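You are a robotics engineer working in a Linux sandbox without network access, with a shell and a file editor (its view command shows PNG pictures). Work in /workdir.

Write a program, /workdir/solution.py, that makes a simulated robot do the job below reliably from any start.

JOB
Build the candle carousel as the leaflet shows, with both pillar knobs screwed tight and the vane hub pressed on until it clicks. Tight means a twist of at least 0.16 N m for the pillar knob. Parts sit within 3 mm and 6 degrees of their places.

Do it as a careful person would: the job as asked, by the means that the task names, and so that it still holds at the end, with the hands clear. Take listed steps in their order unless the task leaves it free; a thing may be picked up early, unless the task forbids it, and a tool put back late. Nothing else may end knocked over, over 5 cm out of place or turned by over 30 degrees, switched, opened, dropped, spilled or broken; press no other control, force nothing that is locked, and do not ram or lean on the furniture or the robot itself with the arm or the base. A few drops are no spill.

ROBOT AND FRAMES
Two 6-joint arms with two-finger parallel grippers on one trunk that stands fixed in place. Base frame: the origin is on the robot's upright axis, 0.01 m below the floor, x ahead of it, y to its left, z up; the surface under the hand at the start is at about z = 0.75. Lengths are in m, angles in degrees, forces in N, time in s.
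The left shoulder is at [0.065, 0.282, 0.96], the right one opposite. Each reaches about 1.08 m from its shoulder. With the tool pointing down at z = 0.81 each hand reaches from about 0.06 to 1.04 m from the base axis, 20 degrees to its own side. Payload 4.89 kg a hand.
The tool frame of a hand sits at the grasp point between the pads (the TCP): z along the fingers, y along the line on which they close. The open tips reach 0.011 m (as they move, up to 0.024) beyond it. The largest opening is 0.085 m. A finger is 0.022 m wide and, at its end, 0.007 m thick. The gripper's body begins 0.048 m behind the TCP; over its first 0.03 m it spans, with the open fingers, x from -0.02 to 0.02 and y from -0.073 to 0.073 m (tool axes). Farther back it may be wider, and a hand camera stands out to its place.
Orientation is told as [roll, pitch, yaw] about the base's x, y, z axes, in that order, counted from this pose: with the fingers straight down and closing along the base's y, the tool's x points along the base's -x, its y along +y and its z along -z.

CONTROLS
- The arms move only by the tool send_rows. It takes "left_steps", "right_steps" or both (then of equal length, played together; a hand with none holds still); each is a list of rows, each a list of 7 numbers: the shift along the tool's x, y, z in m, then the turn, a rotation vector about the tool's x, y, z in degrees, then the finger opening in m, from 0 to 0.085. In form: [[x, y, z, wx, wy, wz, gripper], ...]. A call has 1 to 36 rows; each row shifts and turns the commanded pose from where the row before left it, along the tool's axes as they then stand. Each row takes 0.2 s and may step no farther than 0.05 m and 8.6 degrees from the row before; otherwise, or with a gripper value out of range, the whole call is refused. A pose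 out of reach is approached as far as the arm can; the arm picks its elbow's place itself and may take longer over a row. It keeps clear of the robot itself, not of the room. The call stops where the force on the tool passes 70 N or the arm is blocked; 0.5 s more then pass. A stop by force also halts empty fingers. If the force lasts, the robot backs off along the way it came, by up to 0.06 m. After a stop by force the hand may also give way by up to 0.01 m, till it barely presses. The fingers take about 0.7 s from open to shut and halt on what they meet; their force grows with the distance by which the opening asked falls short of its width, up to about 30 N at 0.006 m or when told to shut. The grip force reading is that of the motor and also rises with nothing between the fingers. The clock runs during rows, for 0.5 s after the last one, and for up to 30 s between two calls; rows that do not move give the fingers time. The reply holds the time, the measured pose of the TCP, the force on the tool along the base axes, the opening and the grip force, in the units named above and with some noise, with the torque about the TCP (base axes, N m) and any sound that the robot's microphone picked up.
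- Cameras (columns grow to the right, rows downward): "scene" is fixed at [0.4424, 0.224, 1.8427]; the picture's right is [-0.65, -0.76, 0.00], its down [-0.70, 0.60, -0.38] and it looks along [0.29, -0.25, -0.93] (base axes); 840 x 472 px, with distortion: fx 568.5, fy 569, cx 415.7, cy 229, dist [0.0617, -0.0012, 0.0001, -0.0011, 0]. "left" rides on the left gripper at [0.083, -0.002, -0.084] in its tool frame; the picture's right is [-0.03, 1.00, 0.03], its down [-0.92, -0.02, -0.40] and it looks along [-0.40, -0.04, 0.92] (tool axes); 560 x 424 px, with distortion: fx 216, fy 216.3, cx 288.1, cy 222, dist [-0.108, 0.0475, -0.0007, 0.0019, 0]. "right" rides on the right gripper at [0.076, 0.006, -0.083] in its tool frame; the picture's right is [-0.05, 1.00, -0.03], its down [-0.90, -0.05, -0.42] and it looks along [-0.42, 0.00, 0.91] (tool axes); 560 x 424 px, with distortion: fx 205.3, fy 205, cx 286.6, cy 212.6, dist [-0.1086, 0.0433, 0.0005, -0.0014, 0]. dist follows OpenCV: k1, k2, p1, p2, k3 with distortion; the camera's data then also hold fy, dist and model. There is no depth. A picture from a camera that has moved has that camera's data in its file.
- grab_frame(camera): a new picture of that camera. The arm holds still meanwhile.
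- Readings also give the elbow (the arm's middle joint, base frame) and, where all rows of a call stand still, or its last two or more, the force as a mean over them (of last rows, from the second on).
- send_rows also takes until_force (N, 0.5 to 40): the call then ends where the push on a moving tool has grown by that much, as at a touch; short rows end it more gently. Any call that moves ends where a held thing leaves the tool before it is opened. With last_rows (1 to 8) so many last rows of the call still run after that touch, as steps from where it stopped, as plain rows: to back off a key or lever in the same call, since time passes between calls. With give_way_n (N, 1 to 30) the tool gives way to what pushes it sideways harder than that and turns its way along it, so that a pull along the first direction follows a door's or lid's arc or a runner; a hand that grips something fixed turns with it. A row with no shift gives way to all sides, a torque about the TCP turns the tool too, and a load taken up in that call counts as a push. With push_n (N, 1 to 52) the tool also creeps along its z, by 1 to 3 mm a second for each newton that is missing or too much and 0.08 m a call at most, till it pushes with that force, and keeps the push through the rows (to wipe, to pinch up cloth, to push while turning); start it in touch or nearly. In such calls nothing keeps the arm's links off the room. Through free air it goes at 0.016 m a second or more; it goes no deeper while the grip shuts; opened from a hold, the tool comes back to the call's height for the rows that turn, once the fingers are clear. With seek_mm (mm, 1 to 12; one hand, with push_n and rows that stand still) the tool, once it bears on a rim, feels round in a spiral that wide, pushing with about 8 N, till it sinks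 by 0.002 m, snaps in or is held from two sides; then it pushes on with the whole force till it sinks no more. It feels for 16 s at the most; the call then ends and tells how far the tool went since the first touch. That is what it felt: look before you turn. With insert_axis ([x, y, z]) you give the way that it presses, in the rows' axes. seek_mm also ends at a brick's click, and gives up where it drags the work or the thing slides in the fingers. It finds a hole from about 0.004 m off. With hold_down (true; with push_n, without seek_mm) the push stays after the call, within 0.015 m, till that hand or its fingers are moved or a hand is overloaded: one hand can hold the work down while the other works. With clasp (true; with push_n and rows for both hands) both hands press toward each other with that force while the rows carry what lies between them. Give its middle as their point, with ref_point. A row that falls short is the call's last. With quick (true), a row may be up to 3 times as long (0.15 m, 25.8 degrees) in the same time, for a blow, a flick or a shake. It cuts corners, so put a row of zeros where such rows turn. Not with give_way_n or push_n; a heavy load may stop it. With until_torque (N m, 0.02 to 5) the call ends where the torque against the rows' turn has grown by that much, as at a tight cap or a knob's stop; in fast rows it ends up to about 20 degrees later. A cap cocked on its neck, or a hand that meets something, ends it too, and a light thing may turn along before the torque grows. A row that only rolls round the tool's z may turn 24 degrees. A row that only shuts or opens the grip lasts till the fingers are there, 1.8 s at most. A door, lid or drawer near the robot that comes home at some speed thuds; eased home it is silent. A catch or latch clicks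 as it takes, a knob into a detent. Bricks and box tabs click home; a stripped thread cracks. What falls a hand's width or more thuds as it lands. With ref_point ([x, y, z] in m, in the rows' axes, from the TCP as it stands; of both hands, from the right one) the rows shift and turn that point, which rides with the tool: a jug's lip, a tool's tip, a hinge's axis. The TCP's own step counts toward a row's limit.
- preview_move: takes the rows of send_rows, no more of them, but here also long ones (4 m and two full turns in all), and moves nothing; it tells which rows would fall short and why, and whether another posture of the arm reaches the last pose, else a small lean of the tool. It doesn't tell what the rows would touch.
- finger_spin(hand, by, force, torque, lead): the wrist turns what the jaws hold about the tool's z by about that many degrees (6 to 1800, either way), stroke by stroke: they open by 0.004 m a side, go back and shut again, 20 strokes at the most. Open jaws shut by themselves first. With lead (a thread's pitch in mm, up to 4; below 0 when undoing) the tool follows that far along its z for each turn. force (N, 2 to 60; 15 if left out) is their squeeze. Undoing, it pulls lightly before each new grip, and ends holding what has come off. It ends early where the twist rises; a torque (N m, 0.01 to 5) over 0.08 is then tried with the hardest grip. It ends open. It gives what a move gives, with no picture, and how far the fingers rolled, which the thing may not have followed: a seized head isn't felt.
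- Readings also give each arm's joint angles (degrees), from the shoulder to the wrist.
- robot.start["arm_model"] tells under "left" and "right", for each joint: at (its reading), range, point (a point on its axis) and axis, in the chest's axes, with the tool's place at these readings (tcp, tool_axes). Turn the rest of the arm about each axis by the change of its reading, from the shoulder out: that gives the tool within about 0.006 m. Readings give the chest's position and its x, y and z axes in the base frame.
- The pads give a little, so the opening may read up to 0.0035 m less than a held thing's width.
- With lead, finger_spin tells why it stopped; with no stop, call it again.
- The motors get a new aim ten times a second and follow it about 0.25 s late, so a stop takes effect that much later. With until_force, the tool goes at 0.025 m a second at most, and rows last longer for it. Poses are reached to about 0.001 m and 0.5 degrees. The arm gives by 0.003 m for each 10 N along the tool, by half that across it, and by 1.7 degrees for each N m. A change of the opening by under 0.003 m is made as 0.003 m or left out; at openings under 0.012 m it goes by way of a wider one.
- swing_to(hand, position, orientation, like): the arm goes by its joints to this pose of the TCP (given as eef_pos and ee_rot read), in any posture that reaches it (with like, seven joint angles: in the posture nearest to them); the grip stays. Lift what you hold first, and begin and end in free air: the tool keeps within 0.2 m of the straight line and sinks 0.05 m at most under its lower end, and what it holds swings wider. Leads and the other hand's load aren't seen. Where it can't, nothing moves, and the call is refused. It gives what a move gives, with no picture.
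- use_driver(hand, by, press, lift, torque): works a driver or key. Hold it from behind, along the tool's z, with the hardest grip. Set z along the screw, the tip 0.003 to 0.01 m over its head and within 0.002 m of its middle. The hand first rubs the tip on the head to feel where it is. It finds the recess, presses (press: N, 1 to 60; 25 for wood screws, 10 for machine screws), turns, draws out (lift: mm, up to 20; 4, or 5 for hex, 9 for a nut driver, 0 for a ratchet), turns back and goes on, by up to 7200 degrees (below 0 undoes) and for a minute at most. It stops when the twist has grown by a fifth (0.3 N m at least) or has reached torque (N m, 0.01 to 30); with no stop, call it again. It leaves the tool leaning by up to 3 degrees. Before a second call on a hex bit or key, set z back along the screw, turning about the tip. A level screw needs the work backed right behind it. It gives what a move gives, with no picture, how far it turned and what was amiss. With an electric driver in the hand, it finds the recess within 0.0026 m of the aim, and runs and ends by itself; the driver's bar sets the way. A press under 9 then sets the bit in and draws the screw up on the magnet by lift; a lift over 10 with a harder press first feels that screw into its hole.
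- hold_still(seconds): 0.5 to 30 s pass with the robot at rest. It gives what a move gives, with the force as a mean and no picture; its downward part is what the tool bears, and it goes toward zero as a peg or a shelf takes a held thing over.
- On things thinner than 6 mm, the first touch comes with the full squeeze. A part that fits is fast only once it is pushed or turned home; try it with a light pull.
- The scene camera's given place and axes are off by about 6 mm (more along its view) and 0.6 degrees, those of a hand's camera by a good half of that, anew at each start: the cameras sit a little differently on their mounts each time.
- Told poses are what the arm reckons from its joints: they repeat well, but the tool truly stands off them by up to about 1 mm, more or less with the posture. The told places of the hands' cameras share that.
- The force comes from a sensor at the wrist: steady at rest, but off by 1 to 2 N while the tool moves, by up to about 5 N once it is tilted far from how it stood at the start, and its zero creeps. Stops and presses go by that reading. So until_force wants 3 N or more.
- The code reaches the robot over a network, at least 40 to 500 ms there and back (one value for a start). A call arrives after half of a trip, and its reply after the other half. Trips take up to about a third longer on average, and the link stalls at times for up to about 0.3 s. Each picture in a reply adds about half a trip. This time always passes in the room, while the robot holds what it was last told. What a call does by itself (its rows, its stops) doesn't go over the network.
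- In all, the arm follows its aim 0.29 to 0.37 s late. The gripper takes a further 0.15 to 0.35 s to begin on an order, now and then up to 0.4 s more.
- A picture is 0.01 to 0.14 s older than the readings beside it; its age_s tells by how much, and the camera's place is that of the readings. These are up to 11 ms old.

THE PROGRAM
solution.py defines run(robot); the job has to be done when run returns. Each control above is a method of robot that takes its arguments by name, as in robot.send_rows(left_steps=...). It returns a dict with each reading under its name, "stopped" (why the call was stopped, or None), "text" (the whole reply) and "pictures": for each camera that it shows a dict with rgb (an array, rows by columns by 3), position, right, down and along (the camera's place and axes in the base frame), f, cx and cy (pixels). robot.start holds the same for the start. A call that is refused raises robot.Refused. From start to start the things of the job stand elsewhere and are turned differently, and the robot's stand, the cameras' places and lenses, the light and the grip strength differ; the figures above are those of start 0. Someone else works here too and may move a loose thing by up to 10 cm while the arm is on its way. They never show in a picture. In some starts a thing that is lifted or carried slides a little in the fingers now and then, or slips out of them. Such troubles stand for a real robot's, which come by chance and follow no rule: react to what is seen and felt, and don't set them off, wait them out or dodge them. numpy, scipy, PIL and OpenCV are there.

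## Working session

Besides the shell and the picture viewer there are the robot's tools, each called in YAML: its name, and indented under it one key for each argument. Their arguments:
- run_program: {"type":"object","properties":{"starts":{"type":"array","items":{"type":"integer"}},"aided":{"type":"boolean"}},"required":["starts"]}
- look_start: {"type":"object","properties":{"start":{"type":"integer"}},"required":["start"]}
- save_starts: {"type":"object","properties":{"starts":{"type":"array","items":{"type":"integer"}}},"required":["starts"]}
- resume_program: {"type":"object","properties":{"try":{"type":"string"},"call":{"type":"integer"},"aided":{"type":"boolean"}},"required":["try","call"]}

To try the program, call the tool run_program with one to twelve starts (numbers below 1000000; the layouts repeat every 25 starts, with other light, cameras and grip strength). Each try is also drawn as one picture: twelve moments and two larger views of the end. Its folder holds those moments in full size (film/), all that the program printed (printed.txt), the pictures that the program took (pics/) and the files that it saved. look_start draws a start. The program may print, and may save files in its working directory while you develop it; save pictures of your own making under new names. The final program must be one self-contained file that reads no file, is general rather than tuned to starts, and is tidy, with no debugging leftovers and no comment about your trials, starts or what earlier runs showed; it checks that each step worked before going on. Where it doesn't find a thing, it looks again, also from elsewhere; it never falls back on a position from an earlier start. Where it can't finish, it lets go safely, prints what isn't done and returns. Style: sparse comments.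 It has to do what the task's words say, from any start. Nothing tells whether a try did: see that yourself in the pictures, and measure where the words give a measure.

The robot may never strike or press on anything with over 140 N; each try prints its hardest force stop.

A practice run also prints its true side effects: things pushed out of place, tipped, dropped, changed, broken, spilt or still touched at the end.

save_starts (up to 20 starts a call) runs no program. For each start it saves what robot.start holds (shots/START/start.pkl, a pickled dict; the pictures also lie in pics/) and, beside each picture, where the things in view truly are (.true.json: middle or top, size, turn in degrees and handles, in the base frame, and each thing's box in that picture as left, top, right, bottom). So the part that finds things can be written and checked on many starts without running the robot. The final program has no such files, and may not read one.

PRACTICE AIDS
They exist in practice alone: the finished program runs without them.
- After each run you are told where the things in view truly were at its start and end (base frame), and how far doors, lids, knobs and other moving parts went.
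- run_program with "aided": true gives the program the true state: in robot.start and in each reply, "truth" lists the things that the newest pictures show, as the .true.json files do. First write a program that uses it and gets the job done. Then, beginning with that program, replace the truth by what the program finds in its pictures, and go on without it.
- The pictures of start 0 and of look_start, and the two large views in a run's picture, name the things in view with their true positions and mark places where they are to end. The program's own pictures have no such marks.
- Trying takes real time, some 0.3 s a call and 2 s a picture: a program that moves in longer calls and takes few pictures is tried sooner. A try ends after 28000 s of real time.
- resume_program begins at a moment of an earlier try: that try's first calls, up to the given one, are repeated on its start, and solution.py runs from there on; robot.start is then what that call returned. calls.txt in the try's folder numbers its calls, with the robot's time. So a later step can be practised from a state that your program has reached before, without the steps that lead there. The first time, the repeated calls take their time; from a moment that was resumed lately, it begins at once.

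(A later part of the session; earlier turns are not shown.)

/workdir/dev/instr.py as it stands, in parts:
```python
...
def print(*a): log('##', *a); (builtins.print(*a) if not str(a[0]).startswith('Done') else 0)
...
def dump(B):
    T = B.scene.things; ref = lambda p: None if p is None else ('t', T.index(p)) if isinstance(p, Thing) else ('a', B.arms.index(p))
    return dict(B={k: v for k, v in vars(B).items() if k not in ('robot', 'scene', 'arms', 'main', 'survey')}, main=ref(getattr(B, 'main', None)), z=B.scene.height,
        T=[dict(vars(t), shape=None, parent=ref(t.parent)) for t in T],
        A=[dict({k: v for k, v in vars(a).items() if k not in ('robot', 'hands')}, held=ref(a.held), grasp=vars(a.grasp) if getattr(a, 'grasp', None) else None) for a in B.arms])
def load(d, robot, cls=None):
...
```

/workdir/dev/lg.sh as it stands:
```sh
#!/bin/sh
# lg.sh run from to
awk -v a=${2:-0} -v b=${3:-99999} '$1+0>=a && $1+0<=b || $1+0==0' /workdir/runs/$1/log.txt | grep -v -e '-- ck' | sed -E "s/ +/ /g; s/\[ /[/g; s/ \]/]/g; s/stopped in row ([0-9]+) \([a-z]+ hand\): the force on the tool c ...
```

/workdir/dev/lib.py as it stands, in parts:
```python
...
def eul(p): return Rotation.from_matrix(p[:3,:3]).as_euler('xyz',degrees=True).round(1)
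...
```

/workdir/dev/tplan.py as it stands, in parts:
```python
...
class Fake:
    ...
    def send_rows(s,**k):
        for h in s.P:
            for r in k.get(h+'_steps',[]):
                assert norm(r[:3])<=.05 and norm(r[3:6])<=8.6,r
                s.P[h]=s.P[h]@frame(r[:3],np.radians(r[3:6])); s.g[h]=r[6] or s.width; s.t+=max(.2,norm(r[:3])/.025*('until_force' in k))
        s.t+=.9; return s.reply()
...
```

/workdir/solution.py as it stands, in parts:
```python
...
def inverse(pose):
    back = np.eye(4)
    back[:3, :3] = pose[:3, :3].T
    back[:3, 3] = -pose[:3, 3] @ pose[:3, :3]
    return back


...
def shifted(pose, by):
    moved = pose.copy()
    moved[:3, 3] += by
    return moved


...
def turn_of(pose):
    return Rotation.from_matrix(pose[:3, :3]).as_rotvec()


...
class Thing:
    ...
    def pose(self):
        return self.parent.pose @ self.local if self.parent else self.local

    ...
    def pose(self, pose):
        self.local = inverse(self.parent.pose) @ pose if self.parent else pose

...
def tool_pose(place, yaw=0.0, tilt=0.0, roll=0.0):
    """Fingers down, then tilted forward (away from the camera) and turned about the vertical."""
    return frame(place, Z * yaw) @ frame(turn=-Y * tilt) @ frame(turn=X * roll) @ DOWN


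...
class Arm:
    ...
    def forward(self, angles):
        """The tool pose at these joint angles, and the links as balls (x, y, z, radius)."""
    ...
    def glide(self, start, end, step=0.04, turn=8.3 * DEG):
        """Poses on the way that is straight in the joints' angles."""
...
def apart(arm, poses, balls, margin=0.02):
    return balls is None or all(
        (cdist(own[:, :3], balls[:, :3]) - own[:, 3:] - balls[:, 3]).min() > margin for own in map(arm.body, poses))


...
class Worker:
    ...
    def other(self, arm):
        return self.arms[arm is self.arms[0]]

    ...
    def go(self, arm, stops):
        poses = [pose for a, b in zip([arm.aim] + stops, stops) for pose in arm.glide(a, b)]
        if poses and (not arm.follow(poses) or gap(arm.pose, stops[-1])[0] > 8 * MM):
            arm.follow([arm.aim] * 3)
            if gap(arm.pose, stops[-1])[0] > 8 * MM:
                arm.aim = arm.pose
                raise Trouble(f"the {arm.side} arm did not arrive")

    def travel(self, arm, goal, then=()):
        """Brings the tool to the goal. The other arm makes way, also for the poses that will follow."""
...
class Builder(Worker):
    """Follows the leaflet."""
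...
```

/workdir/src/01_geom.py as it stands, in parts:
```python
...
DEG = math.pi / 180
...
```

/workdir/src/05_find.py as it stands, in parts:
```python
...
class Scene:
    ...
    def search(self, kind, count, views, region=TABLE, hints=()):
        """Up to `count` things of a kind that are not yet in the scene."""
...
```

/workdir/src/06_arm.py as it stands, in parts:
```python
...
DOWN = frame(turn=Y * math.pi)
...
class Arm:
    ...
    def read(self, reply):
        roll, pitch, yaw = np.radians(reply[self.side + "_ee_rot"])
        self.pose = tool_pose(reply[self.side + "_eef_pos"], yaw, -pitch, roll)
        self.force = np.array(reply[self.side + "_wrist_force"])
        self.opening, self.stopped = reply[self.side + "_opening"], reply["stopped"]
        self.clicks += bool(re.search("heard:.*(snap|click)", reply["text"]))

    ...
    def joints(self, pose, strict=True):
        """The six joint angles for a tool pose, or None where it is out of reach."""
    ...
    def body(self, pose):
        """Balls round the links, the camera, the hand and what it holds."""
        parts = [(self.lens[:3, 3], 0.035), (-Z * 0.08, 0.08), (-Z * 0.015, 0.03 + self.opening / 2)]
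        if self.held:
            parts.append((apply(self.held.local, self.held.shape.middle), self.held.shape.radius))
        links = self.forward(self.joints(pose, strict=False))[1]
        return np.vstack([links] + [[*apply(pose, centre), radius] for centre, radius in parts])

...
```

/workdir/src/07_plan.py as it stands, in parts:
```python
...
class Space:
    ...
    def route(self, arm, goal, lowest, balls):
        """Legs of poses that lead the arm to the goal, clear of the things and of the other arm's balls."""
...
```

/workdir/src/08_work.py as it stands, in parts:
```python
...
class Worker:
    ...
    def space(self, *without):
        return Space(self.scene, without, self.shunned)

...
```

```bash
cd /workdir; sh dev/lg.sh 030_start110 40 146 | cut -c1-200 | grep -v confirm| tail -32; head -c 600 runs/030_start110/calls.txt; echo; grep -E '^ *(14[0-4])\b' runs/030_start110/calls.txt | cut -c1-400; ls runs/030_start110
```

```text
41 send l {uf3} F [0 0 .8] g20.5 STOP12
42 table seen .7476 felt .7479
42 PICK tealight right [690.6 -364.8 747.8] tool [0 0 -14.4] cost .9 final
54 opening 35.8 of 38.0
54 MOUNT tealight tool [0 0 19.3]
62 m2 base .61 d[-.8 .2 0] err[-.6 .5 .5] | tealight .55 d[.5 .1 0] r[0 1.8 0] err[-.3 -.3 0] tilt 1.6/0
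62 m2 base .62 d[-.2 0 0] err[-.8 .4 .5] | tealight .55 d[.2 .1 .1] r[0 .1 0] err[-.4 -.3 -.1] tilt 1.7/0
66 m2 base .61 d[.4 -.4 0] err[-.4 .1 .5] | tealight .60 d[-1.3 .2 1.5] r[0 -1.3 0] err[.4 0 -.5] tilt 1.6/2
70 release at [803.9 -282.6 20.4] F [-.7 -.3 2.8]
74 m2 base .64 d[.1 .6 0] err[-.3 .7 .5] | tealight .72 d[.8 1.8 -1.5] r[4.1 -3 .4] err[-.1 1.6 -1] tilt 5.0/0
74 ## Looking for the base.
85 found base [866.2 -239.9 747.5] [0 0 79.3] err[.2 .1 .5] 
85 PICK tealight right [639.9 -196 748] tool [0 0 15.3] cost .8 final
98 opening 37.1 of 38.0
98 MOUNT tealight tool [0 .1 -25.7]
106 m2 base .66 d[.3 .1 0] err[.5 .2 .5] | tealight .70 d[.8 0 -.3] r[-.1 1.8 0] err[-.2 -.4 .6] tilt 1.5/0
112 m2 base .64 d[-.2 0 0] err[.4 .2 .5] | tealight .73 d[.3 .1 .5] r[-.1 -.1 0] err[-.7 0 0] tilt .4/2
116 send r {uf4.5} F [-.2 0 .6] g37.1 STOP10
116 release at [908.1 -302.2 22] F [-.2 0 .6]
120 m2 base .71 d[0 -.1 0] err[.4 .1 .5] | tealight .77 d[-.4 -.1 0] r[-.8 .3 .5] err[.7 -.2 .6] tilt .8/0
120 PICK tealight right [722.1 -641.5 747.8] tool [0 -12 -29.9] cost 1.0 final
132 opening 37.1 of 38.0
132 MOUNT tealight tool [0 -12 -40.7]
137 ## Trying again: the left arm did not arrive.
137 MOUNT tealight tool [0 -12 4.3]
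142 ## Trying again: the left arm did not arrive.
142 SET tealight [649.8 -342.5 747.9]
144 ## Trying again: the left arm did not arrive.
144 SET tealight [649.8 -342.5 747.9]
146 ## Trying again: the left arm did not arrive.
146 SET tealight [649.8 -342.5 747.9]
1 0.1 s grab_frame
2 0.4 s grab_frame
3 1.8 s send_rows
4 4.9 s send_rows
5 6.7 s send_rows
6 6.9 s grab_frame
7 8.8 s send_rows
8 9.0 s grab_frame
9 12.2 s send_rows
10 12.4 s grab_frame
11 15.6 s send_rows
12 15.8 s grab_frame
13 19.2 s send_rows
14 19.4 s grab_frame
15 23.3 s send_rows
16 23.5 s grab_frame
17 25.4 s send_rows
18 25.5 s grab_frame
19 30.5 s send_rows
20 30.7 s grab_frame
21 35.7 s send_rows
22 37.5 s send_rows
23 37.6 s grab_frame
24 39.5 s send_rows
25 39.7 s grab_frame
26 43.0 s send_rows
27 43.1 s grab_frame
28 46.2 s send_rows
29 46.4 s grab_frame
30 49.9 s send_rows
31 
140 232.3 s send_rows
141 234.3 s send_rows
142 235.7 s send_rows
143 237.7 s send_rows
144 239.0 s send_rows
calls.txt
ck
film
film.png
log.txt
ov
pics
printed.txt
solution.py
v
```

```bash
cd /workdir/dev; cat >> lib.py <<'E'
def ck(run,n,cls=None): return load(pickle.load(open(f'/workdir/runs/{run}/ck/{n}.pkl','rb')),None,cls)
def show(a,p): return f'{(p[:3,3]*1e3).round()} {eul(p@DOWN).round()} q{(a.joints(p,False)/DEG).round()}'
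E
cat > q.py <<'E'
exec(open('lib.py').read())
for run,ns in (('030_start110',(120,137,142,144,170)),):
  for n in ns:
    B=ck(run,n); print(n,'L',show(B.arms[1],B.arms[1].pose),'R',show(B.arms[0],B.arms[0].pose))
  B=ck(run,137); a=B.arms[1]; o=B.arms[0]
  for leg in B.space().route(a,a.rest,0,o.body(o.aim)):
    for p in leg: print('  ',show(a,p))
E
python3 q.py; cd ..; sh dev/lg.sh 030_start101 755 830 | cut -c1-200; cat runs/030_start101/ck/index.txt | tail -8
```

```text
120 L [ 693. -303.  864.] [  0. -67.  -0.] q[ 51.  77.  39. 173. 136.  26.] R [ 908. -301.  862.] [ -0.  -2. -26.] q[ -1.  57.  45. 104.  91.  25.]
137 L [ 652. -274.  859.] [ -0. -65.  13.] q[ 54.  72.  47. 161. 146.  44.] R [ 826. -179.  826.] [  0. -12. -41.] q[ 11.  49.  70. 127.  99.  51.]
142 L [ 593. -212.  904.] [  0. -65.  13.] q[ 55.  58.  72. 169. 147.  45.] R [ 826. -179.  826.] [  0. -12.   4.] q[  8.  47.  75. 134.  91.   4.]
144 L [ 593. -212.  904.] [  0. -65.  13.] q[ 55.  58.  72. 169. 147.  45.] R [ 826. -179.  826.] [  0. -12.   4.] q[  8.  47.  75. 134.  91.   4.]
170 L [ 593. -212.  904.] [  0. -65.  13.] q[ 55.  58.  72. 169. 147.  45.] R [ 826. -179.  826.] [  0. -12.   4.] q[  8.  47.  75. 134.  91.   4.]
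   [ 652. -274.  899.] [ -0. -65.  13.] q[ 54.  69.  48. 158. 146.  44.]
   [ 639. -259.  919.] [ -0. -65.  13.] q[ 54.  64.  55. 160. 146.  44.]
   [ 561. -167.  919.] [ -0. -65.  13.] q[ 55.  50.  84. 175. 147.  45.]
   [568. -83. 979.] [ -0. -65.  13.] q[ 50.  39.  97. 182. 143.  38.]
   [555. -68. 999.] [ -0. -65.  13.] q[ 50.  35. 100. 181. 143.  38.]
   [ 550.  450. 1050.] [ 0. -0.  0.] q[-19.  -1. 105. 104.  90. -19.]
757 m2 base .58 d[-.1 1 0] r[0 0 -.9] err[.1 1.9 .1] | hub .75 d[-.5 0 -.1] r[.3 -.7 .3] - | vane .59 d[-.2 0 1.3] r[-.1 -.3 .3] err[.7 .7 1.2] tilt 4.0/3
757 PICK vane left [675 264.1 750.9] tool [-43.1 36.1 33.2] cost 3.5 final
759 confirm vane True .73 moved [-.3 .4 0] err[-1.2 -.1 1.8] tilt 34.8/35
762 confirm vane True .82 moved [-.1 .3 0] err[-1.2 .2 1.8] tilt 34.8/35
768 opening 11.9 of 11.8
768 MOUNT vane tool [.7 35.9 -167]
775 m2 base .67 d[-.2 -1.3 0] r[0 0 -1.6] err[-.1 .7 .1] | hub .77 d[-.5 .1 0] r[-.3 .5 1.7] - | vane .59 d[-.2 0 1.1] r[0 1.9 -.1] err[1.1 1.2 .1] tilt 2.8/3
781 m2 base .69 d[.2 .3 0] err[.1 .9 .1] | hub .74 d[-.5 0 -.1] r[.2 0 .1] - | vane .51 d[-.4 .5 -1.2] r[-.5 -1.5 -.3] err[.5 .8 .6] tilt 1.9/3
781 m2 base .72 d[0 .1 0] err[.1 1 .1] | hub .75 d[-.1 0 0] - | vane .51 d[0 -.1 0] err[.5 .9 .6] tilt 1.9/3
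786 send l {uf4.5} F [-2.9 -1.4 3.6] g11.9 STOP11
786 release at [848.1 -144.7 181.1] F [-2.9 -1.4 3.6]
790 m2 base .61 d[-.8 -.6 0] r[0 0 -.5] err[-.6 .4 .1] | hub .75 d[-.2 -.9 -.1] r[.5 -.1 .6] - | vane .62 d[0 0 0] r[-.4 .9 -.2] err[.2 .1 .6] tilt 3.0/4
790 PICK rack right [677.1 132.1 739.3] tool [0 12 90] cost .4 final
795 confirm rack True .69 moved [-.1 .4 0] -
798 confirm rack True .65 moved [-.1 .1 0] -
805 opening 48.1 of 48.0
805 SET rack [657.1 132.1 739.3]
808 send r {uf3.5} F [0 .4 1.3] g48.1 STOP2
808 release at [655.1 131.9 .2] F [0 .4 1.3]
811 confirm rack True .67 moved [-2.5 -.7 0] -
811 ## Looking for the vane.
821 found vane [715.7 66.2 751.5] [-32.9 8.5 82.6] err[0 .2 2.2] tilt 33.9/35
821 PICK vane right [715.7 66.2 751.5] tool [-32.5 -1.6 89.1] cost 3.5 final
824 confirm vane True .69 moved [-1 -1.2 0] err[-1.1 -1 2.2] tilt 33.9/35
827 confirm vane True .65 moved [-.3 -.4 0] err[-1.6 -1.4 2.2] tilt 33.9/35
723 1468.0 0.852 -0.1863 1.0075 0.7968 -0.0344 0.8947
735 1486.2 0.8523 -0.1864 1.0076 0.788 0.3209 0.7916
757 1518.0 0.8309 -0.2294 1.0026 0.8255 -0.0962 1.006
768 1535.8 0.8309 -0.2294 1.0025 0.674 0.2951 0.7919
790 1572.5 0.875 -0.2867 0.899 0.7956 -0.1571 1.0018
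811 1613.3 0.6546 0.1442 0.8287 0.5499 0.4498 1.0506
834 1655.0 0.7003 0.085 0.7938 0.8265 0.2079 0.9605
854 1688.2 0.878 -0.1556 1.0104 0.8528 0.033 0.9435
```

```bash
cd /workdir; sh dev/lg.sh 030_start101 636 757 | cut -c1-170 | grep -v ' m2 '; cat > dev/x2.py <<'E'

def _b(s):
    a = s.arms[1]; o = s.arms[0]; stops = s.space().route(a, a.rest, 0, o.body(o.aim))[0]
    poses = [pose for p, q in zip([a.aim] + stops, stops) for pose in a.glide(p, q)]; chunk = [a.aim] + poses
    steps = [inverse(p) @ q for p, q in zip(chunk, chunk[1:])]
    rows = [[*step[:3, 3].tolist(), *np.degrees(turn_of(step)).tolist(), float(a.grip)] for step in steps]
    print(s.robot.r.preview_move(left_steps=rows)['text'])
    print(s.robot.r.send_rows(left_steps=rows)['text'])
Builder.build = _b; Builder.withdraw = lambda s: 0
E
cat src/*.py dev/instr.py dev/x2.py > solution.py
```

```text
636 PICK vane right [618.5 45 750.9] tool [36.3 -18.6 -106.7] cost 2.2 final
640 confirm vane True .71 moved [.3 -.2 0] err[1 -.4 1.3] tilt 35.6/35
643 confirm vane True .69 moved [.1 -.2 0] err[1.2 -.7 1.3] tilt 35.6/35
645 send r {uf6} F [-.4 -.1 .7] g22.7 STOP1
646 ## Trying again: the fingers met something beside the vane.
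646 ## Looking for the vane.
656 found vane [619.1 44.8 749.6] [-35.6 8.8 80.6] err[.9 -.4 -.1] tilt 36.6/35
656 PICK vane right [619.1 44.8 749.6] tool [-35.2 -.9 87.5] cost 2.6 final
659 confirm vane True .63 moved [-.1 1.3 0] err[.9 .8 -.1] tilt 36.6/35
662 confirm vane True .61 moved [-.2 .3 0] err[.9 1.1 -.1] tilt 36.6/35
667 opening 11.9 of 11.8
667 MOUNT vane tool [.1 -12 -48.6]
673 ## Trying again: the left arm did not arrive.
673 MOUNT vane tool [.1 -12 -48.6]
681 ## Trying again: the left arm did not arrive.
681 SET vane [668.1 -430.1 750]
687 send r {uf3.5} F [-.5 .5 .3] g11.9 STOP10
687 release at [665.5 -428.8 12.7] F [-.5 .5 .3]
690 confirm vane True .68 moved [-3.4 1.8 0] err[.8 0 .6] tilt 36.4/35
690 PICK vane right [664.7 -428.3 750] tool [-37.2 18.2 -8] cost 2.3 final
692 confirm vane True .70 moved [-.2 -.3 0] err[.6 -.3 .6] tilt 36.4/35
695 confirm vane True .70 moved [.3 .3 0] err[.9 -.1 .6] tilt 36.4/35
702 opening 11.9 of 11.8
702 MOUNT vane tool [.1 11.5 -108.6]
719 release at [862.4 -160.8 181.6] F [-.7 -.1 4.9]
723 PICK vane left [777.8 293.5 751.3] tool [-40.4 28.6 11.9] cost 2.8 final
726 confirm vane True .75 moved [.5 .9 0] err[.1 .6 1.7] tilt 36.1/35
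729 confirm vane True .79 moved [-.1 0 0] err[-.1 .7 1.7] tilt 36.1/35
735 opening 11.9 of 11.8
735 MOUNT vane tool [-.2 24.6 133.2]
753 send l {uf4.5} F [-2.1 .4 2.9] g11.9 STOP11
753 release at [854.6 -126.9 181.8] F [-2.1 .4 2.9]
757 PICK vane left [675 264.1 750.9] tool [-43.1 36.1 33.2] cost 3.5 final
```

resume_program:
  try: "030_start110"
  call: 142
  aided: true

```text
start 110: the program ran to its end; ended at 237 s after 2 calls; force stops 0; side effects: whirl light3 is still touched; picture: runs/031_start110/film.png
truly, at the start (base frame, m): carousel base middle [0.866, -0.24, 0.825], turned -101.0 degrees; turntable middle [0.804, -0.565, 0.838], turned 37.0 degrees; snowman middle [0.753, -0.463, 0.777], turned -63.0 degrees; fir tree middle [0.715, -0.573, 0.777], turned 142.0 degrees; fir tree middle [0.804, -0.068, 0.777], turned 158.0 degrees; pillar middle [0.845, -0.426, 0.815], turned 135.0 degrees; pillar middle [0.845, -0.489, 0.815], turned -28.0 degrees; crossbar middle [0.693, -0.179, 0.753], turned 86.0 degrees; vane middle [0.822, 0.118, 0.754], turned -121.0 degrees; vane middle [0.764, 0.23, 0.754], turned -127.0 degrees; vane middle [0.764, -0.01, 0.769], turned -9.0 degrees; vane middle [1.035, 0.133, 0.754], turned -98.0 degrees; vane middle [0.934, 0.0, 0.769], turned 17.0 degrees; vane middle [0.955, -0.069, 0.769], turned 17.0 degrees; cream tealight middle [0.64, -0.196, 0.755], turned 173.0 degrees; cream tealight middle [0.691, -0.365, 0.755], turned -175.0 degrees
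truly, at the end (base frame, m): carousel base middle [0.866, -0.24, 0.825], turned -101.0 degrees; turntable middle [0.804, -0.565, 0.838], turned 37.0 degrees; snowman middle [0.753, -0.463, 0.777], turned -63.0 degrees; fir tree middle [0.715, -0.573, 0.777], turned 142.0 degrees; fir tree middle [0.804, -0.068, 0.777], turned 158.0 degrees; pillar middle [0.845, -0.426, 0.815], turned 135.0 degrees; pillar middle [0.845, -0.489, 0.815], turned -28.0 degrees; crossbar middle [0.693, -0.179, 0.753], turned 86.0 degrees; vane middle [0.822, 0.118, 0.754], turned -121.0 degrees; vane middle [0.764, 0.23, 0.754], turned -127.0 degrees; vane middle [0.764, -0.01, 0.769], turned -9.0 degrees; vane middle [1.035, 0.133, 0.754], turned -98.0 degrees; vane middle [0.934, 0.0, 0.769], turned 17.0 degrees; vane middle [0.955, -0.069, 0.769], turned 17.0 degrees; cream tealight middle [0.908, -0.302, 0.777], turned 132.0 degrees; cream tealight middle [0.803, -0.283, 0.777], turned -141.0 degrees
left hand would fall short: row 1 (row 1: the arm would meet the robot's body; short by 0.035 m and 0.0 degrees; another posture of the arm reaches the last pose)
t: 236.9
left_eef_pos: [0.5935, -0.2122, 0.9039]
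left_ee_rot: [0.0, -65.3, 12.6]
left_wrist_force: [1.3, 4.8, -0.2]
left_ft_torque: [-0.27, 0.13, -0.6]
left_opening: 0.0851
left_grasp_force: 0.0
left_joint angles: [54.6, 57.5, 0.0, 71.7, 169.3, 146.8, 44.8]
left_elbow: [0.2619, 0.1239, 1.188]
left hand out of reach, approached as far as the arm can: row 1 (row 1: the arm would meet the robot's body; short by 0.035 m and 0.0 degrees)
right_eef_pos: [0.8258, -0.1788, 0.8261]
right_ee_rot: [0.1, -12.2, 4.3]
right_wrist_force: [-0.6, -0.6, 0.4]
right_ft_torque: [0.1, -0.05, 0.02]
right_opening: 0.0371
right_grasp_force: 41.8
right_joint angles: [8.1, 47.1, 0.0, 74.9, 134.2, 90.7, 3.7]
right_elbow: [0.3671, -0.369, 1.249]
left joints allow a turn about the tool's z of: [220.0, -130.0]
chest position: [0.0001, 0.0001, 0.9599]
chest axes: [[1.0, 0.0, 0.0], [0.0, 1.0, 0.0], [0.0, 0.0, 1.0]]
The carousel is built.
```

```bash
cd /workdir; cat > dev/x2.py <<'E'

def _b(s):
    rng = np.random.default_rng(1); out = []
    def probe(a, n):
        o = s.other(a); k = 0
        while k < n:
            goal = tool_pose((rng.uniform(.35, .95), rng.uniform(-.2, .5) * a.mirror[1], rng.uniform(.8, 1.15)), rng.uniform(-2, 2), rng.uniform(0, 1.3))
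            if a.joints(goal) is None: continue
            p, q = a.joints(a.aim, False), a.joints(goal); poses = [a.forward(p + (q - p) * j / 36)[0] for j in range(1, 37)]; chunk = [a.aim] + poses
            if apart(a, poses[::3], o.body(o.aim), 0.13): continue
            steps = [inverse(p) @ q for p, q in zip(chunk, chunk[1:])]
            rows = [[*step[:3, 3].tolist(), *np.degrees(turn_of(step)).tolist(), float(a.grip)] for step in steps]
            k += 1; out.append((a.side, chunk, o.pose, s.robot.r.preview_move(**{a.side + '_steps': rows})['text']))
    r, l = s.arms
    probe(l, 25); probe(r, 25)
    s.go(l, [shifted(l.aim, (0.06, 0, 0.03)), shifted(l.aim, (0.1, 0.15, 0.12))]); probe(l, 40); probe(r, 30)
    s.go(l, [tool_pose((.7, .2, 1.05))]); probe(l, 40)
    s.travel(r, r.rest); probe(l, 40); probe(r, 40)
    pickle.dump(out, open('probe.pkl', 'wb'))
Builder.build = _b; Builder.withdraw = lambda s: 0
E
cat src/*.py dev/instr.py dev/x2.py > solution.py
```

```text
(no output)
```

resume_program:
  try: "030_start110"
  call: 142

```text
start 110: the program ran to its end; ended at 248 s after 52 calls; force stops 0; side effects: whirl light3 is still touched; picture: runs/032_start110/film.png
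truly, at the start (base frame, m): carousel base middle [0.866, -0.24, 0.825], turned -101.0 degrees; turntable middle [0.804, -0.565, 0.838], turned 37.0 degrees; snowman middle [0.753, -0.463, 0.777], turned -63.0 degrees; fir tree middle [0.715, -0.573, 0.777], turned 142.0 degrees; fir tree middle [0.804, -0.068, 0.777], turned 158.0 degrees; pillar middle [0.845, -0.426, 0.815], turned 135.0 degrees; pillar middle [0.845, -0.489, 0.815], turned -28.0 degrees; crossbar middle [0.693, -0.179, 0.753], turned 86.0 degrees; vane middle [0.822, 0.118, 0.754], turned -121.0 degrees; vane middle [0.764, 0.23, 0.754], turned -127.0 degrees; vane middle [0.764, -0.01, 0.769], turned -9.0 degrees; vane middle [1.035, 0.133, 0.754], turned -98.0 degrees; vane middle [0.934, 0.0, 0.769], turned 17.0 degrees; vane middle [0.955, -0.069, 0.769], turned 17.0 degrees; cream tealight middle [0.64, -0.196, 0.755], turned 173.0 degrees; cream tealight middle [0.691, -0.365, 0.755], turned -175.0 degrees
truly, at the end (base frame, m): carousel base middle [0.866, -0.24, 0.825], turned -101.0 degrees; turntable middle [0.804, -0.565, 0.838], turned 37.0 degrees; snowman middle [0.753, -0.463, 0.777], turned -63.0 degrees; fir tree middle [0.715, -0.573, 0.777], turned 142.0 degrees; fir tree middle [0.804, -0.068, 0.777], turned 158.0 degrees; pillar middle [0.845, -0.426, 0.815], turned 135.0 degrees; pillar middle [0.845, -0.489, 0.815], turned -28.0 degrees; crossbar middle [0.693, -0.179, 0.753], turned 86.0 degrees; vane middle [0.822, 0.118, 0.754], turned -121.0 degrees; vane middle [0.764, 0.23, 0.754], turned -127.0 degrees; vane middle [0.764, -0.01, 0.769], turned -9.0 degrees; vane middle [1.035, 0.133, 0.754], turned -98.0 degrees; vane middle [0.934, 0.0, 0.769], turned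 17.0 degrees; vane middle [0.955, -0.069, 0.769], turned 17.0 degrees; cream tealight middle [0.908, -0.302, 0.777], turned 132.0 degrees; cream tealight middle [0.803, -0.283, 0.777], turned -141.0 degrees
Stopped, as the left arm did not arrive. Not done: tealight, turntable, tree, snowman, pillar, crossbar, knob, hub, vane.
```

```bash
cd /workdir; python3 - <<'E'
s=open('dev/x2.py').read()
a=s.index("    probe(l, 25)"); b=s.index("Builder.build")
s=s[:a]+'''    def go(a, stops):
        with contextlib.suppress(Trouble): s.go(a, stops)
        print(a.pose[:3, 3] * 1e3, [x[:300] for x in s.robot.last['text'].split('\\n') if 'row' in x])
    probe(l, 25); probe(r, 25)
    go(l, [shifted(l.aim, (0.06, 0, 0.0))]); go(l, [shifted(l.aim, (0.04, 0.15, 0.04))]); probe(l, 40); probe(r, 30)
    go(l, [tool_pose((.7, .2, 1.0))]); probe(l, 40)
    go(r, [shifted(r.aim, Z * .2), r.rest]); probe(l, 40); probe(r, 40)
    pickle.dump(out, open('probe.pkl', 'wb'))
'''+s[b:]
open('dev/x2.py','w').write(s)
E
cat src/*.py dev/instr.py dev/x2.py > solution.py
```

```text
(no output)
```

resume_program:
  try: "030_start110"
  call: 142

```text
start 110: the program ran to its end; ended at 290 s after 244 calls; force stops 0; side effects: whirl light3 is still touched; picture: runs/033_start110/film.png
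truly, at the start (base frame, m): carousel base middle [0.866, -0.24, 0.825], turned -101.0 degrees; turntable middle [0.804, -0.565, 0.838], turned 37.0 degrees; snowman middle [0.753, -0.463, 0.777], turned -63.0 degrees; fir tree middle [0.715, -0.573, 0.777], turned 142.0 degrees; fir tree middle [0.804, -0.068, 0.777], turned 158.0 degrees; pillar middle [0.845, -0.426, 0.815], turned 135.0 degrees; pillar middle [0.845, -0.489, 0.815], turned -28.0 degrees; crossbar middle [0.693, -0.179, 0.753], turned 86.0 degrees; vane middle [0.822, 0.118, 0.754], turned -121.0 degrees; vane middle [0.764, 0.23, 0.754], turned -127.0 degrees; vane middle [0.764, -0.01, 0.769], turned -9.0 degrees; vane middle [1.035, 0.133, 0.754], turned -98.0 degrees; vane middle [0.934, 0.0, 0.769], turned 17.0 degrees; vane middle [0.955, -0.069, 0.769], turned 17.0 degrees; cream tealight middle [0.64, -0.196, 0.755], turned 173.0 degrees; cream tealight middle [0.691, -0.365, 0.755], turned -175.0 degrees
truly, at the end (base frame, m): carousel base middle [0.866, -0.24, 0.825], turned -101.0 degrees; turntable middle [0.804, -0.565, 0.838], turned 37.0 degrees; snowman middle [0.753, -0.463, 0.777], turned -63.0 degrees; fir tree middle [0.715, -0.573, 0.777], turned 142.0 degrees; fir tree middle [0.804, -0.068, 0.777], turned 158.0 degrees; pillar middle [0.845, -0.426, 0.815], turned 135.0 degrees; pillar middle [0.845, -0.489, 0.815], turned -28.0 degrees; crossbar middle [0.693, -0.179, 0.753], turned 86.0 degrees; vane middle [0.822, 0.118, 0.754], turned -121.0 degrees; vane middle [0.764, 0.23, 0.754], turned -127.0 degrees; vane middle [0.764, -0.01, 0.769], turned -9.0 degrees; vane middle [1.035, 0.133, 0.754], turned -98.0 degrees; vane middle [0.934, 0.0, 0.769], turned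 17.0 degrees; vane middle [0.955, -0.069, 0.769], turned 17.0 degrees; cream tealight middle [0.908, -0.302, 0.777], turned 132.0 degrees; cream tealight middle [0.803, -0.283, 0.777], turned -141.0 degrees
[ 653.  -212.3  904.4] []
[693.7 -62.3 943.6] []
[700.1 199.7 998.8] []
[ 549.2 -451.  1048.3] []
The carousel is built.
```

```bash
cd /workdir/dev; cat > q.py <<'E'
exec(open('lib.py').read())
B=ck('030_start110',142); D=pickle.load(open('../runs/033_start110/probe.pkl','rb'))
print(collections.Counter(re.sub(r'[-\d.]+','#',m) for d in D for m in re.findall(r'row \d+: ([^;]*)',d[3])[:1] or ['ok']))
names=['up']*6+['knee']*3+['fore']*8+['w1']*5+['w2']*4+['w3']*5+['cam','grip','fing','held']
okmin=[]; rows=[]
for side,chunk,op,text in D:
    a=B.arms[side=='left']; o=B.other(a); ob=o.body(op)
    def dist(p):
        own=a.body(p); d=cdist(own[:,:3],ob[:,:3])-own[:,3:]-ob[:,3]; i,j=np.unravel_index(d.argmin(),d.shape); return round(d.min()*1e3),names[i],names[j]
    m=re.search(r'row (\d+): ([^;]*)',text); k=int(m[1]) if m else 37
    if k>1: okmin.append(min(dist(p) for p in chunk[1:k]))
    if m and ('body' in m[2] or 'other' in m[2]):
        b=a.body(chunk[k]); rows.append((m[2][-12:],side[0],dist(chunk[k]),'cross',(b[21,:3]*1e3).round(),'wrist',(b[25,:3]*1e3).round(),(a.joints(chunk[k],False)/DEG).round()))
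rows.sort(key=lambda r:-r[2][0])
for r in rows[:22]: print(*r)
print(len(rows),[r[2] for r in rows[22::4]]); print(sorted(okmin)[:40:2])
E
python3 q.py
```

```text
Counter({'ok': 138, 'the arm would meet the other arm': 92, "the arm would meet the robot's body": 10})
robot's body l (148, 'w3', 'knee') cross [ 218.   76. 1112.] wrist [ 272.   23. 1177.] [ 45.   9. 124. 173. 150.  41.]
robot's body l (141, 'w3', 'w2') cross [418.  11. 902.] wrist [494. -41. 941.] [ 34.  49.  99. 171. 149.  56.]
robot's body l (140, 'w2', 'up') cross [ 121.   67. 1092.] wrist [ 170.  -12. 1128.] [ 58.   9. 128. 159. 147.  63.]
robot's body l (124, 'w3', 'up') cross [207.  31. 970.] wrist [ 264.  -38. 1014.] [ 51.  31. 123. 180. 149.  60.]
robot's body l (100, 'w3', 'up') cross [ 278. -142. 1142.] wrist [ 325. -211. 1198.] [ 56.  34.  82. 150. 147.  41.]
robot's body r (37, 'w3', 'fing') cross [567.  -4. 958.] wrist [ 646.   38. 1002.] [ 28.  54.  77. 157. 155.  59.]
robot's body l (20, 'fing', 'w2') cross [ 337. -197.  947.] wrist [ 383. -261. 1008.] [ 54.  57.  72. 166. 147.  48.]
robot's body l (20, 'fing', 'w2') cross [ 337. -192.  945.] wrist [ 383. -255. 1007.] [ 54.  57.  73. 168. 147.  46.]
robot's body l (14, 'fing', 'w2') cross [ 337. -191.  948.] wrist [ 383. -254. 1012.] [ 54.  56.  73. 168. 147.  46.]
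robot's body l (14, 'fing', 'w2') cross [ 340. -198.  946.] wrist [ 385. -260. 1010.] [ 54.  57.  71. 168. 147.  45.]
he other arm r (13, 'knee', 'knee') cross [ 540.  144. 1050.] wrist [ 617.  207. 1059.] [ 39.  58.  52. 115. 117.  60.]
he other arm r (11, 'w3', 'up') cross [ 226.   83. 1179.] wrist [ 276.  161. 1216.] [ 57.  22.  94. 138. 136.  53.]
he other arm r (10, 'knee', 'knee') cross [ 398.  197. 1317.] wrist [ 461.  273. 1308.] [ 50.  45.  36.  76. 110. 105.]
he other arm r (9, 'knee', 'knee') cross [ 530.  157. 1202.] wrist [ 606.  222. 1194.] [ 40.  53.  39.  87. 113.  88.]
he other arm r (9, 'knee', 'knee') cross [ 515.  143. 1075.] wrist [ 591.  207. 1062.] [ 40.  54.  56. 102. 111.  80.]
he other arm r (8, 'knee', 'knee') cross [ 485.  143. 1086.] wrist [ 549.  201. 1135.] [ 42.  50.  61. 141.  90.   1.]
he other arm r (7, 'fore', 'fore') cross [ 422.  140. 1062.] wrist [ 492.  211. 1058.] [ 46.  47.  72. 117.  92. 124.]
he other arm l (4, 'w3', 'fore') cross [ 406. -182. 1143.] wrist [ 469. -254. 1114.] [ 49.  46.  61.  90. 131. 116.]
he other arm r (0, 'knee', 'fore') cross [ 693.   63. 1095.] wrist [ 778.  108. 1121.] [ 28.  68.  26. 109.  81. -28.]
he other arm l (-1, 'w2', 'up') cross [ 205. -371. 1024.] wrist [ 233. -450. 1078.] [ 70.  73.  26. 131. 140.  49.]
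he other arm r (-6, 'w2', 'fore') cross [ 512.  -78. 1054.] wrist [ 583.  -47. 1118.] [ 23.  36.  94. 169. 116.  27.]
he other arm r (-9, 'cam', 'fore') cross [ 446.  -21. 1184.] wrist [ 521.   26. 1229.] [ 32.  25.  89. 141. 101.  14.]
102 [(-9, 'w2', 'up'), (-13, 'fing', 'w2'), (-15, 'w3', 'fore'), (-22, 'grip', 'w2'), (-25, 'cam', 'w1'), (-26, 'w3', 'up'), (-28, 'w2', 'grip'), (-30, 'w1', 'knee'), (-34, 'w2', 'fore'), (-35, 'grip', 'w2'), (-38, 'grip', 'w2'), (-40, 'w2', 'grip'), (-42, 'fing', 'grip'), (-46, 'grip', 'fing'), (-47, 'fing', 'w3'), (-52, 'fing', 'w2'), (-54, 'grip', 'grip'), (-56, 'grip', 'fing'), (-68, 'cam', 'fing'), (-90, 'fing', 'grip')]
[(-132, 'grip', 'grip'), (-126, 'grip', 'grip'), (-117, 'grip', 'fing'), (-105, 'fing', 'fing'), (-103, 'fing', 'grip'), (-97, 'fing', 'fing'), (-94, 'cam', 'fing'), (-89, 'grip', 'fing'), (-81, 'grip', 'grip'), (-73, 'grip', 'fing'), (-70, 'grip', 'grip'), (-62, 'grip', 'fing'), (-59, 'grip', 'fing'), (-56, 'fing', 'w2'), (-55, 'fing', 'fing'), (-54, 'cam', 'fing'), (-54, 'grip', 'fing'), (-51, 'fing', 'grip'), (-50, 'cam', 'fing'), (-48, 'w2', 'grip')]
```

```bash
cd /workdir/dev; cat > q.py <<'E'
exec(open('lib.py').read())
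B=ck('030_start110',142); D=pickle.load(open('../runs/033_start110/probe.pkl','rb'))
ok=[]
for side,chunk,op,text in D:
    a=B.arms[side=='left']
    def dist(p):
        own=a.body(p); d=cdist(own[[31,32],:3],own[:22,:3])-own[:22,3]; return (d.min(1)*1e3).round().tolist(),d.argmin(1).tolist(),(a.joints(p,False)[3:]/DEG).round().tolist()
    m=re.search(r'row (\d+): ([^;]*)',text); k=int(m[1]) if m else 37
    if k>1: ok.append(min(dist(p) for p in chunk[1:k]))
    if m and 'body' in m[2]: print(side,dist(chunk[k-1]),dist(chunk[k]))
for o in sorted(ok)[:12]: print(o)
print(len(B.arms[1].body(B.arms[1].pose)))
for o in sorted(ok,key=lambda o:-o[2][1])[:8]: print(o)
E
python3 q.py
```

```text
left ([91.0, 84.0], [19, 16], [169.0, 147.0, 45.0]) ([91.0, 83.0], [19, 16], [168.0, 147.0, 46.0])
left ([91.0, 84.0], [19, 16], [169.0, 147.0, 45.0]) ([94.0, 83.0], [19, 16], [166.0, 147.0, 48.0])
left ([91.0, 84.0], [19, 16], [169.0, 147.0, 45.0]) ([91.0, 84.0], [19, 16], [168.0, 147.0, 45.0])
left ([91.0, 84.0], [19, 16], [169.0, 147.0, 45.0]) ([92.0, 84.0], [19, 16], [168.0, 147.0, 46.0])
left ([104.0, 82.0], [19, 16], [180.0, 148.0, 59.0]) ([104.0, 81.0], [19, 16], [180.0, 149.0, 60.0])
left ([101.0, 83.0], [19, 16], [169.0, 147.0, 55.0]) ([100.0, 80.0], [19, 16], [171.0, 149.0, 56.0])
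left ([81.0, 81.0], [18, 16], [171.0, 148.0, 40.0]) ([79.0, 79.0], [18, 16], [173.0, 150.0, 41.0])
left ([109.0, 85.0], [19, 16], [157.0, 146.0, 62.0]) ([109.0, 83.0], [19, 16], [159.0, 147.0, 63.0])
left ([87.0, 86.0], [19, 16], [148.0, 145.0, 40.0]) ([85.0, 83.0], [18, 16], [150.0, 147.0, 41.0])
right ([92.0, 74.0], [18, 16], [155.0, 154.0, 57.0]) ([90.0, 71.0], [18, 17], [157.0, 155.0, 59.0])
([81.0, 81.0], [18, 16], [171.0, 148.0, 40.0])
([82.0, 107.0], [19, 18], [156.0, 132.0, 16.0])
([85.0, 113.0], [19, 18], [172.0, 128.0, 14.0])
([87.0, 86.0], [19, 16], [148.0, 145.0, 40.0])
([87.0, 109.0], [19, 18], [179.0, 131.0, 20.0])
([88.0, 104.0], [19, 18], [185.0, 134.0, 26.0])
([88.0, 105.0], [19, 18], [195.0, 133.0, 22.0])
([89.0, 96.0], [19, 18], [164.0, 139.0, 33.0])
([89.0, 99.0], [19, 18], [187.0, 137.0, 30.0])
([89.0, 100.0], [19, 18], [186.0, 136.0, 30.0])
([89.0, 100.0], [19, 18], [186.0, 137.0, 30.0])
([89.0, 101.0], [19, 18], [186.0, 136.0, 28.0])
34
([92.0, 74.0], [18, 16], [155.0, 154.0, 57.0])
([81.0, 81.0], [18, 16], [171.0, 148.0, 40.0])
([92.0, 84.0], [19, 16], [168.0, 147.0, 46.0])
([101.0, 83.0], [19, 16], [169.0, 147.0, 55.0])
([91.0, 85.0], [19, 16], [169.0, 146.0, 44.0])
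([92.0, 85.0], [19, 16], [168.0, 146.0, 44.0])
([93.0, 85.0], [19, 16], [168.0, 146.0, 46.0])
([94.0, 85.0], [19, 16], [167.0, 146.0, 47.0])
```

```bash
cd /workdir; sh dev/lg.sh 030_start107 40 260 | cut -c1-170 | grep -v -e ' m2 ' -e opening -e release -e 'tealight True' -e STOP; echo; sh dev/lg.sh 030_start103 40 | cut -c1-170 | grep -v -e ' m2 ' -e opening -e release -e 'tealight True' -e STOP; ls runs/030_start103/film
```

```text
42 table seen .7400 felt .7385
42 PICK tealight right [576.3 -332.2 738.2] tool [0 0 .1] cost .9 final
51 MOUNT tealight tool [0 -.1 23.8]
76 confirm pillar True .41 moved [-2.1 -.8 0] err[-1.7 .4 .8] 
76 PICK tealight right [571.7 -495 738.2] tool [0 0 -44.8] cost .9 final
90 MOUNT tealight tool [0 -.1 -21.2]
105 confirm pillar True .39 moved [-1.8 -1.4 0] err[-1.4 -.1 .8] 
105 PICK tealight right [508.6 -554.5 738.3] tool [0 0 -44.8] cost .9 final
117 MOUNT tealight tool [0 -.1 8.7]
138 PICK tealight right [772.5 -733.7 738.3] tool [0 0 -30.1] cost .9 final
142 confirm tealight False .02 moved [0 0 0] 
142 confirm turntable False .00 moved [0 0 0] 
142 confirm tealight False .02 moved [0 0 0] 
142 confirm knob True .81 moved [1 -1.8 0] -
143 send r {} F [.3 -.8 .8] g51.9 ['heard: thud']
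143 ## Trying again: something has been moved.
143 ## Looking for the turntable.
174 ## Trying again: no free way for the right arm.
174 ## Looking for the turntable.
205 ## Trying again: no free way for the right arm.
205 ## Looking for the turntable.
236 ## Trying again: no free way for the right arm.
236 ## Looking for the turntable.

43 table seen .7377 felt .7376
43 PICK crossbar left [704.1 -21.2 737.5] tool [0 0 -77.6] cost 1.1 final
47 confirm crossbar True .96 moved [.2 -.5 0] err[.3 .3 .5] 
50 confirm crossbar True .95 moved [.2 -.2 0] err[.5 .1 .5] 
57 SET crossbar [710.5 -107.8 737.6]
64 confirm crossbar True .95 moved [.3 .7 0] err[.8 -.1 .6] 
64 PICK base left [868.3 56.1 736.7] tool [0 0 -38.6] cost .1 final
68 confirm base True .70 moved [.3 -.5 0] err[.7 .6 -.3] 
71 confirm base True .65 moved [.3 .2 0] err[.9 .8 -.3] 
76 SET base [800.5 2.2 737.6]
82 confirm base True .52 moved [-.1 1.2 0] err[.4 .5 .6] 
82 PICK tealight left [639.9 26.8 737.6] tool [0 0 -14.7] cost .8 final
96 MOUNT tealight tool [0 0 -14.1]
115 PICK tealight left [660.6 94 737.7] tool [0 0 -15.1] cost .9 final
127 MOUNT tealight tool [0 0 -47.1]
155 PICK tealight left [694.7 -173.2 737.4] tool [0 0 29.6] cost 1.0 final
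168 MOUNT tealight tool [0 0 -46.8]
187 PICK tealight right [729.9 -308.9 737.5] tool [0 0 .1] cost 1.1 final
199 MOUNT tealight tool [0 -.1 -1.8]
218 confirm pillar False .19 moved [0 0 0] err[.5 -.1 .4] 
218 ## Looking for the pillar.
229 found pillar [943.3 -132 749.6] [0 0 .2] err[.3 0 .6] 
229 PICK turntable right [994.6 -382.7 737.4] tool [0 -12 -4.4] cost .1 final
231 confirm turntable False .00 moved [0 0 0] 
231 confirm turntable False .00 moved [0 0 0] 
232 ## Trying again: something has been moved.
232 ## Looking for the turntable.
284 ## Stopped, as a turntable is nowhere to be seen. Not done: turntable, tree, snowman, pillar, crossbar, knob, hub, vane.
288 END cpu35 mem588
00_0s.png
01_25s.png
02_49s.png
03_79s.png
04_104s.png
05_132s.png
06_157s.png
07_194s.png
08_242s.png
09_301s.png
10_379s.png
11_446s.png
```

View /workdir/runs/030_start103/film.png

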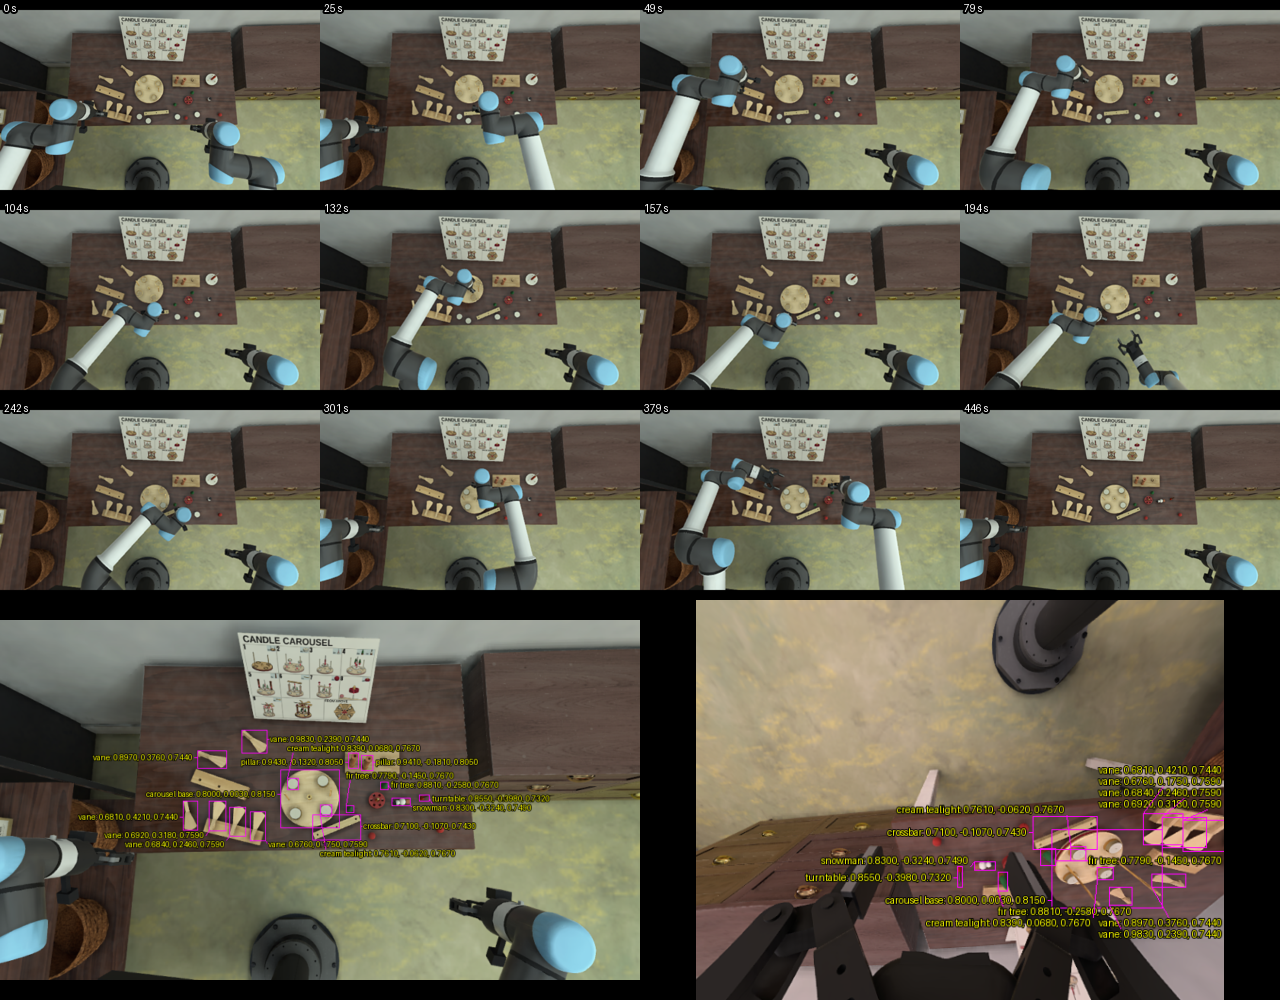

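```bash
cd /workdir/dev; cat > pics.py <<'E'
import sys,pickle,cv2,numpy as np
r=sys.argv[1]; ims=[]
for n in sys.argv[2:]:
    if '_' in n: r=n; continue
    pic,side,_=pickle.load(open(f'/workdir/runs/{r}/v/{n}.pkl','rb')); im=cv2.imdecode(pic['rgb'],1)[:,:,::-1].copy(); cv2.putText(im,f'{n} {side}',(2,12),0,.45,(0,255,0)); ims.append(im)
c=min(3,len(ims))
while len(ims)%c: ims.append(ims[0]*0)
cv2.imwrite('/workdir/tmp/a.png',np.vstack([np.hstack(ims[i:i+c]) for i in range(0,len(ims),c)]))
E
cat > tr.py <<'E'
import sys,pickle,glob
r,name=sys.argv[1:3]; last=None
for n in sorted(int(f.split('/')[-1][:-4]) for f in glob.glob(f'/workdir/runs/{r}/v/*.pkl')):
    if len(sys.argv)>3 and not int(sys.argv[3])<=n<=int(sys.argv[4]): continue
    T=pickle.load(open(f'/workdir/runs/{r}/v/{n}.pkl','rb'))[0]['truth']; T=T.get('things',[]) if isinstance(T,dict) else T
    s=[{k:v for k,v in t.items() if k in('centre','tilt','foot_top_z','size')} for t in T if t['name'].endswith(name)]
    if s and s!=last: print(n,*[list(x.values()) for x in s]); last=s
E
python3 tr.py 030_start103 turntable; python3 tr.py 030_start107 turntable;  python3 tr.py 030_start116 turntable 0 200; ls ../runs/030_start103/v | sort -n | tail -38 | tr '\n' ' '; ls ../runs/030_start107/v | sort -n | sed -n 36,48p | tr '\n' ' '; python3 pics.py 030_start103 229 231 235 030_start107 138 142 146
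```

```text
6 [[0.995, -0.383, 0.816], [0.084, 0.084, 0.158], 0, [0.737, 0.895]]
231 [[1.074, -0.482, 0.807], [0.084, 0.084, 0.158], 26, [0.713, 0.901]]
236 [[1.08, -0.446, 0.758], [0.084, 0.084, 0.158], 0, [0.679, 0.837]]
239 [[1.063, -0.433, 0.758], [0.084, 0.084, 0.158], 0, [0.679, 0.837]]
241 [[1.069, -0.414, 0.758], [0.084, 0.084, 0.158], 0, [0.679, 0.837]]
244 [[1.027, -0.414, 0.757], [0.084, 0.084, 0.158], 0, [0.678, 0.836]]
248 [[0.987, -0.413, 0.758], [0.084, 0.084, 0.158], 0, [0.679, 0.837]]
251 [[0.94, -0.415, 0.758], [0.084, 0.084, 0.158], 0, [0.679, 0.837]]
253 [[0.926, -0.409, 0.758], [0.084, 0.084, 0.158], 0, [0.679, 0.837]]
255 [[0.91, -0.41, 0.758], [0.084, 0.084, 0.158], 0, [0.679, 0.837]]
257 [[0.913, -0.411, 0.758], [0.084, 0.084, 0.158], 0, [0.679, 0.837]]
259 [[0.909, -0.419, 0.758], [0.084, 0.084, 0.158], 0, [0.679, 0.837]]
261 [[0.893, -0.421, 0.758], [0.084, 0.084, 0.158], 0, [0.679, 0.837]]
263 [[0.868, -0.42, 0.758], [0.084, 0.084, 0.158], 0, [0.679, 0.837]]
265 [[0.858, -0.408, 0.758], [0.084, 0.084, 0.158], 0, [0.678, 0.837]]
269 [[0.855, -0.398, 0.732], [0.084, 0.084, 0.158], 0, [0.653, 0.811]]
6 [[0.857, -0.644, 0.817], [0.084, 0.084, 0.158], 0, [0.738, 0.896]]
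142 [[0.819, -0.744, 0.82], [0.084, 0.084, 0.158], 15, [0.732, 0.909]]
147 [[0.808, -0.765, 0.757], [0.084, 0.084, 0.158], 0, [0.678, 0.836]]
151 [[0.773, -0.754, 0.759], [0.084, 0.084, 0.158], 0, [0.68, 0.838]]
154 [[0.713, -0.732, 0.759], [0.084, 0.084, 0.158], 0, [0.68, 0.838]]
157 [[0.665, -0.72, 0.732], [0.084, 0.084, 0.158], 0, [0.653, 0.811]]
6 [[1.006, -0.564, 0.817], [0.084, 0.084, 0.158], 0, [0.738, 0.896]]
174.pkl 177.pkl 178.pkl 186.pkl 187.pkl 191.pkl 194.pkl 206.pkl 207.pkl 210.pkl 211.pkl 217.pkl 218.pkl 222.pkl 226.pkl 229.pkl 231.pkl 236.pkl 239.pkl 241.pkl 244.pkl 248.pkl 251.pkl 253.pkl 255.pkl 257.pkl 259.pkl 261.pkl 263.pkl 265.pkl 269.pkl 271.pkl 273.pkl 275.pkl 277.pkl 279.pkl 281.pkl 283.pkl 123.pkl 128.pkl 129.pkl 137.pkl 138.pkl 142.pkl 147.pkl 151.pkl 154.pkl 157.pkl 160.pkl 162.pkl 164.pkl Traceback (most recent call last):
  File "/workdir/dev/pics.py", line 5, in <module>
    pic,side,_=pickle.load(open(f'/workdir/runs/{r}/v/{n}.pkl','rb')); im=cv2.imdecode(pic['rgb'],1)[:,:,::-1].copy(); cv2.putText(im,f'{n} {side}',(2,12),0,.45,(0,255,0)); ims.append(im)
                           ~~~~^^^^^^^^^^^^^^^^^^^^^^^^^^^^^^^^^^^^^
FileNotFoundError: [Errno 2] No such file or directory: '/workdir/runs/030_start103/v/235.pkl'
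```

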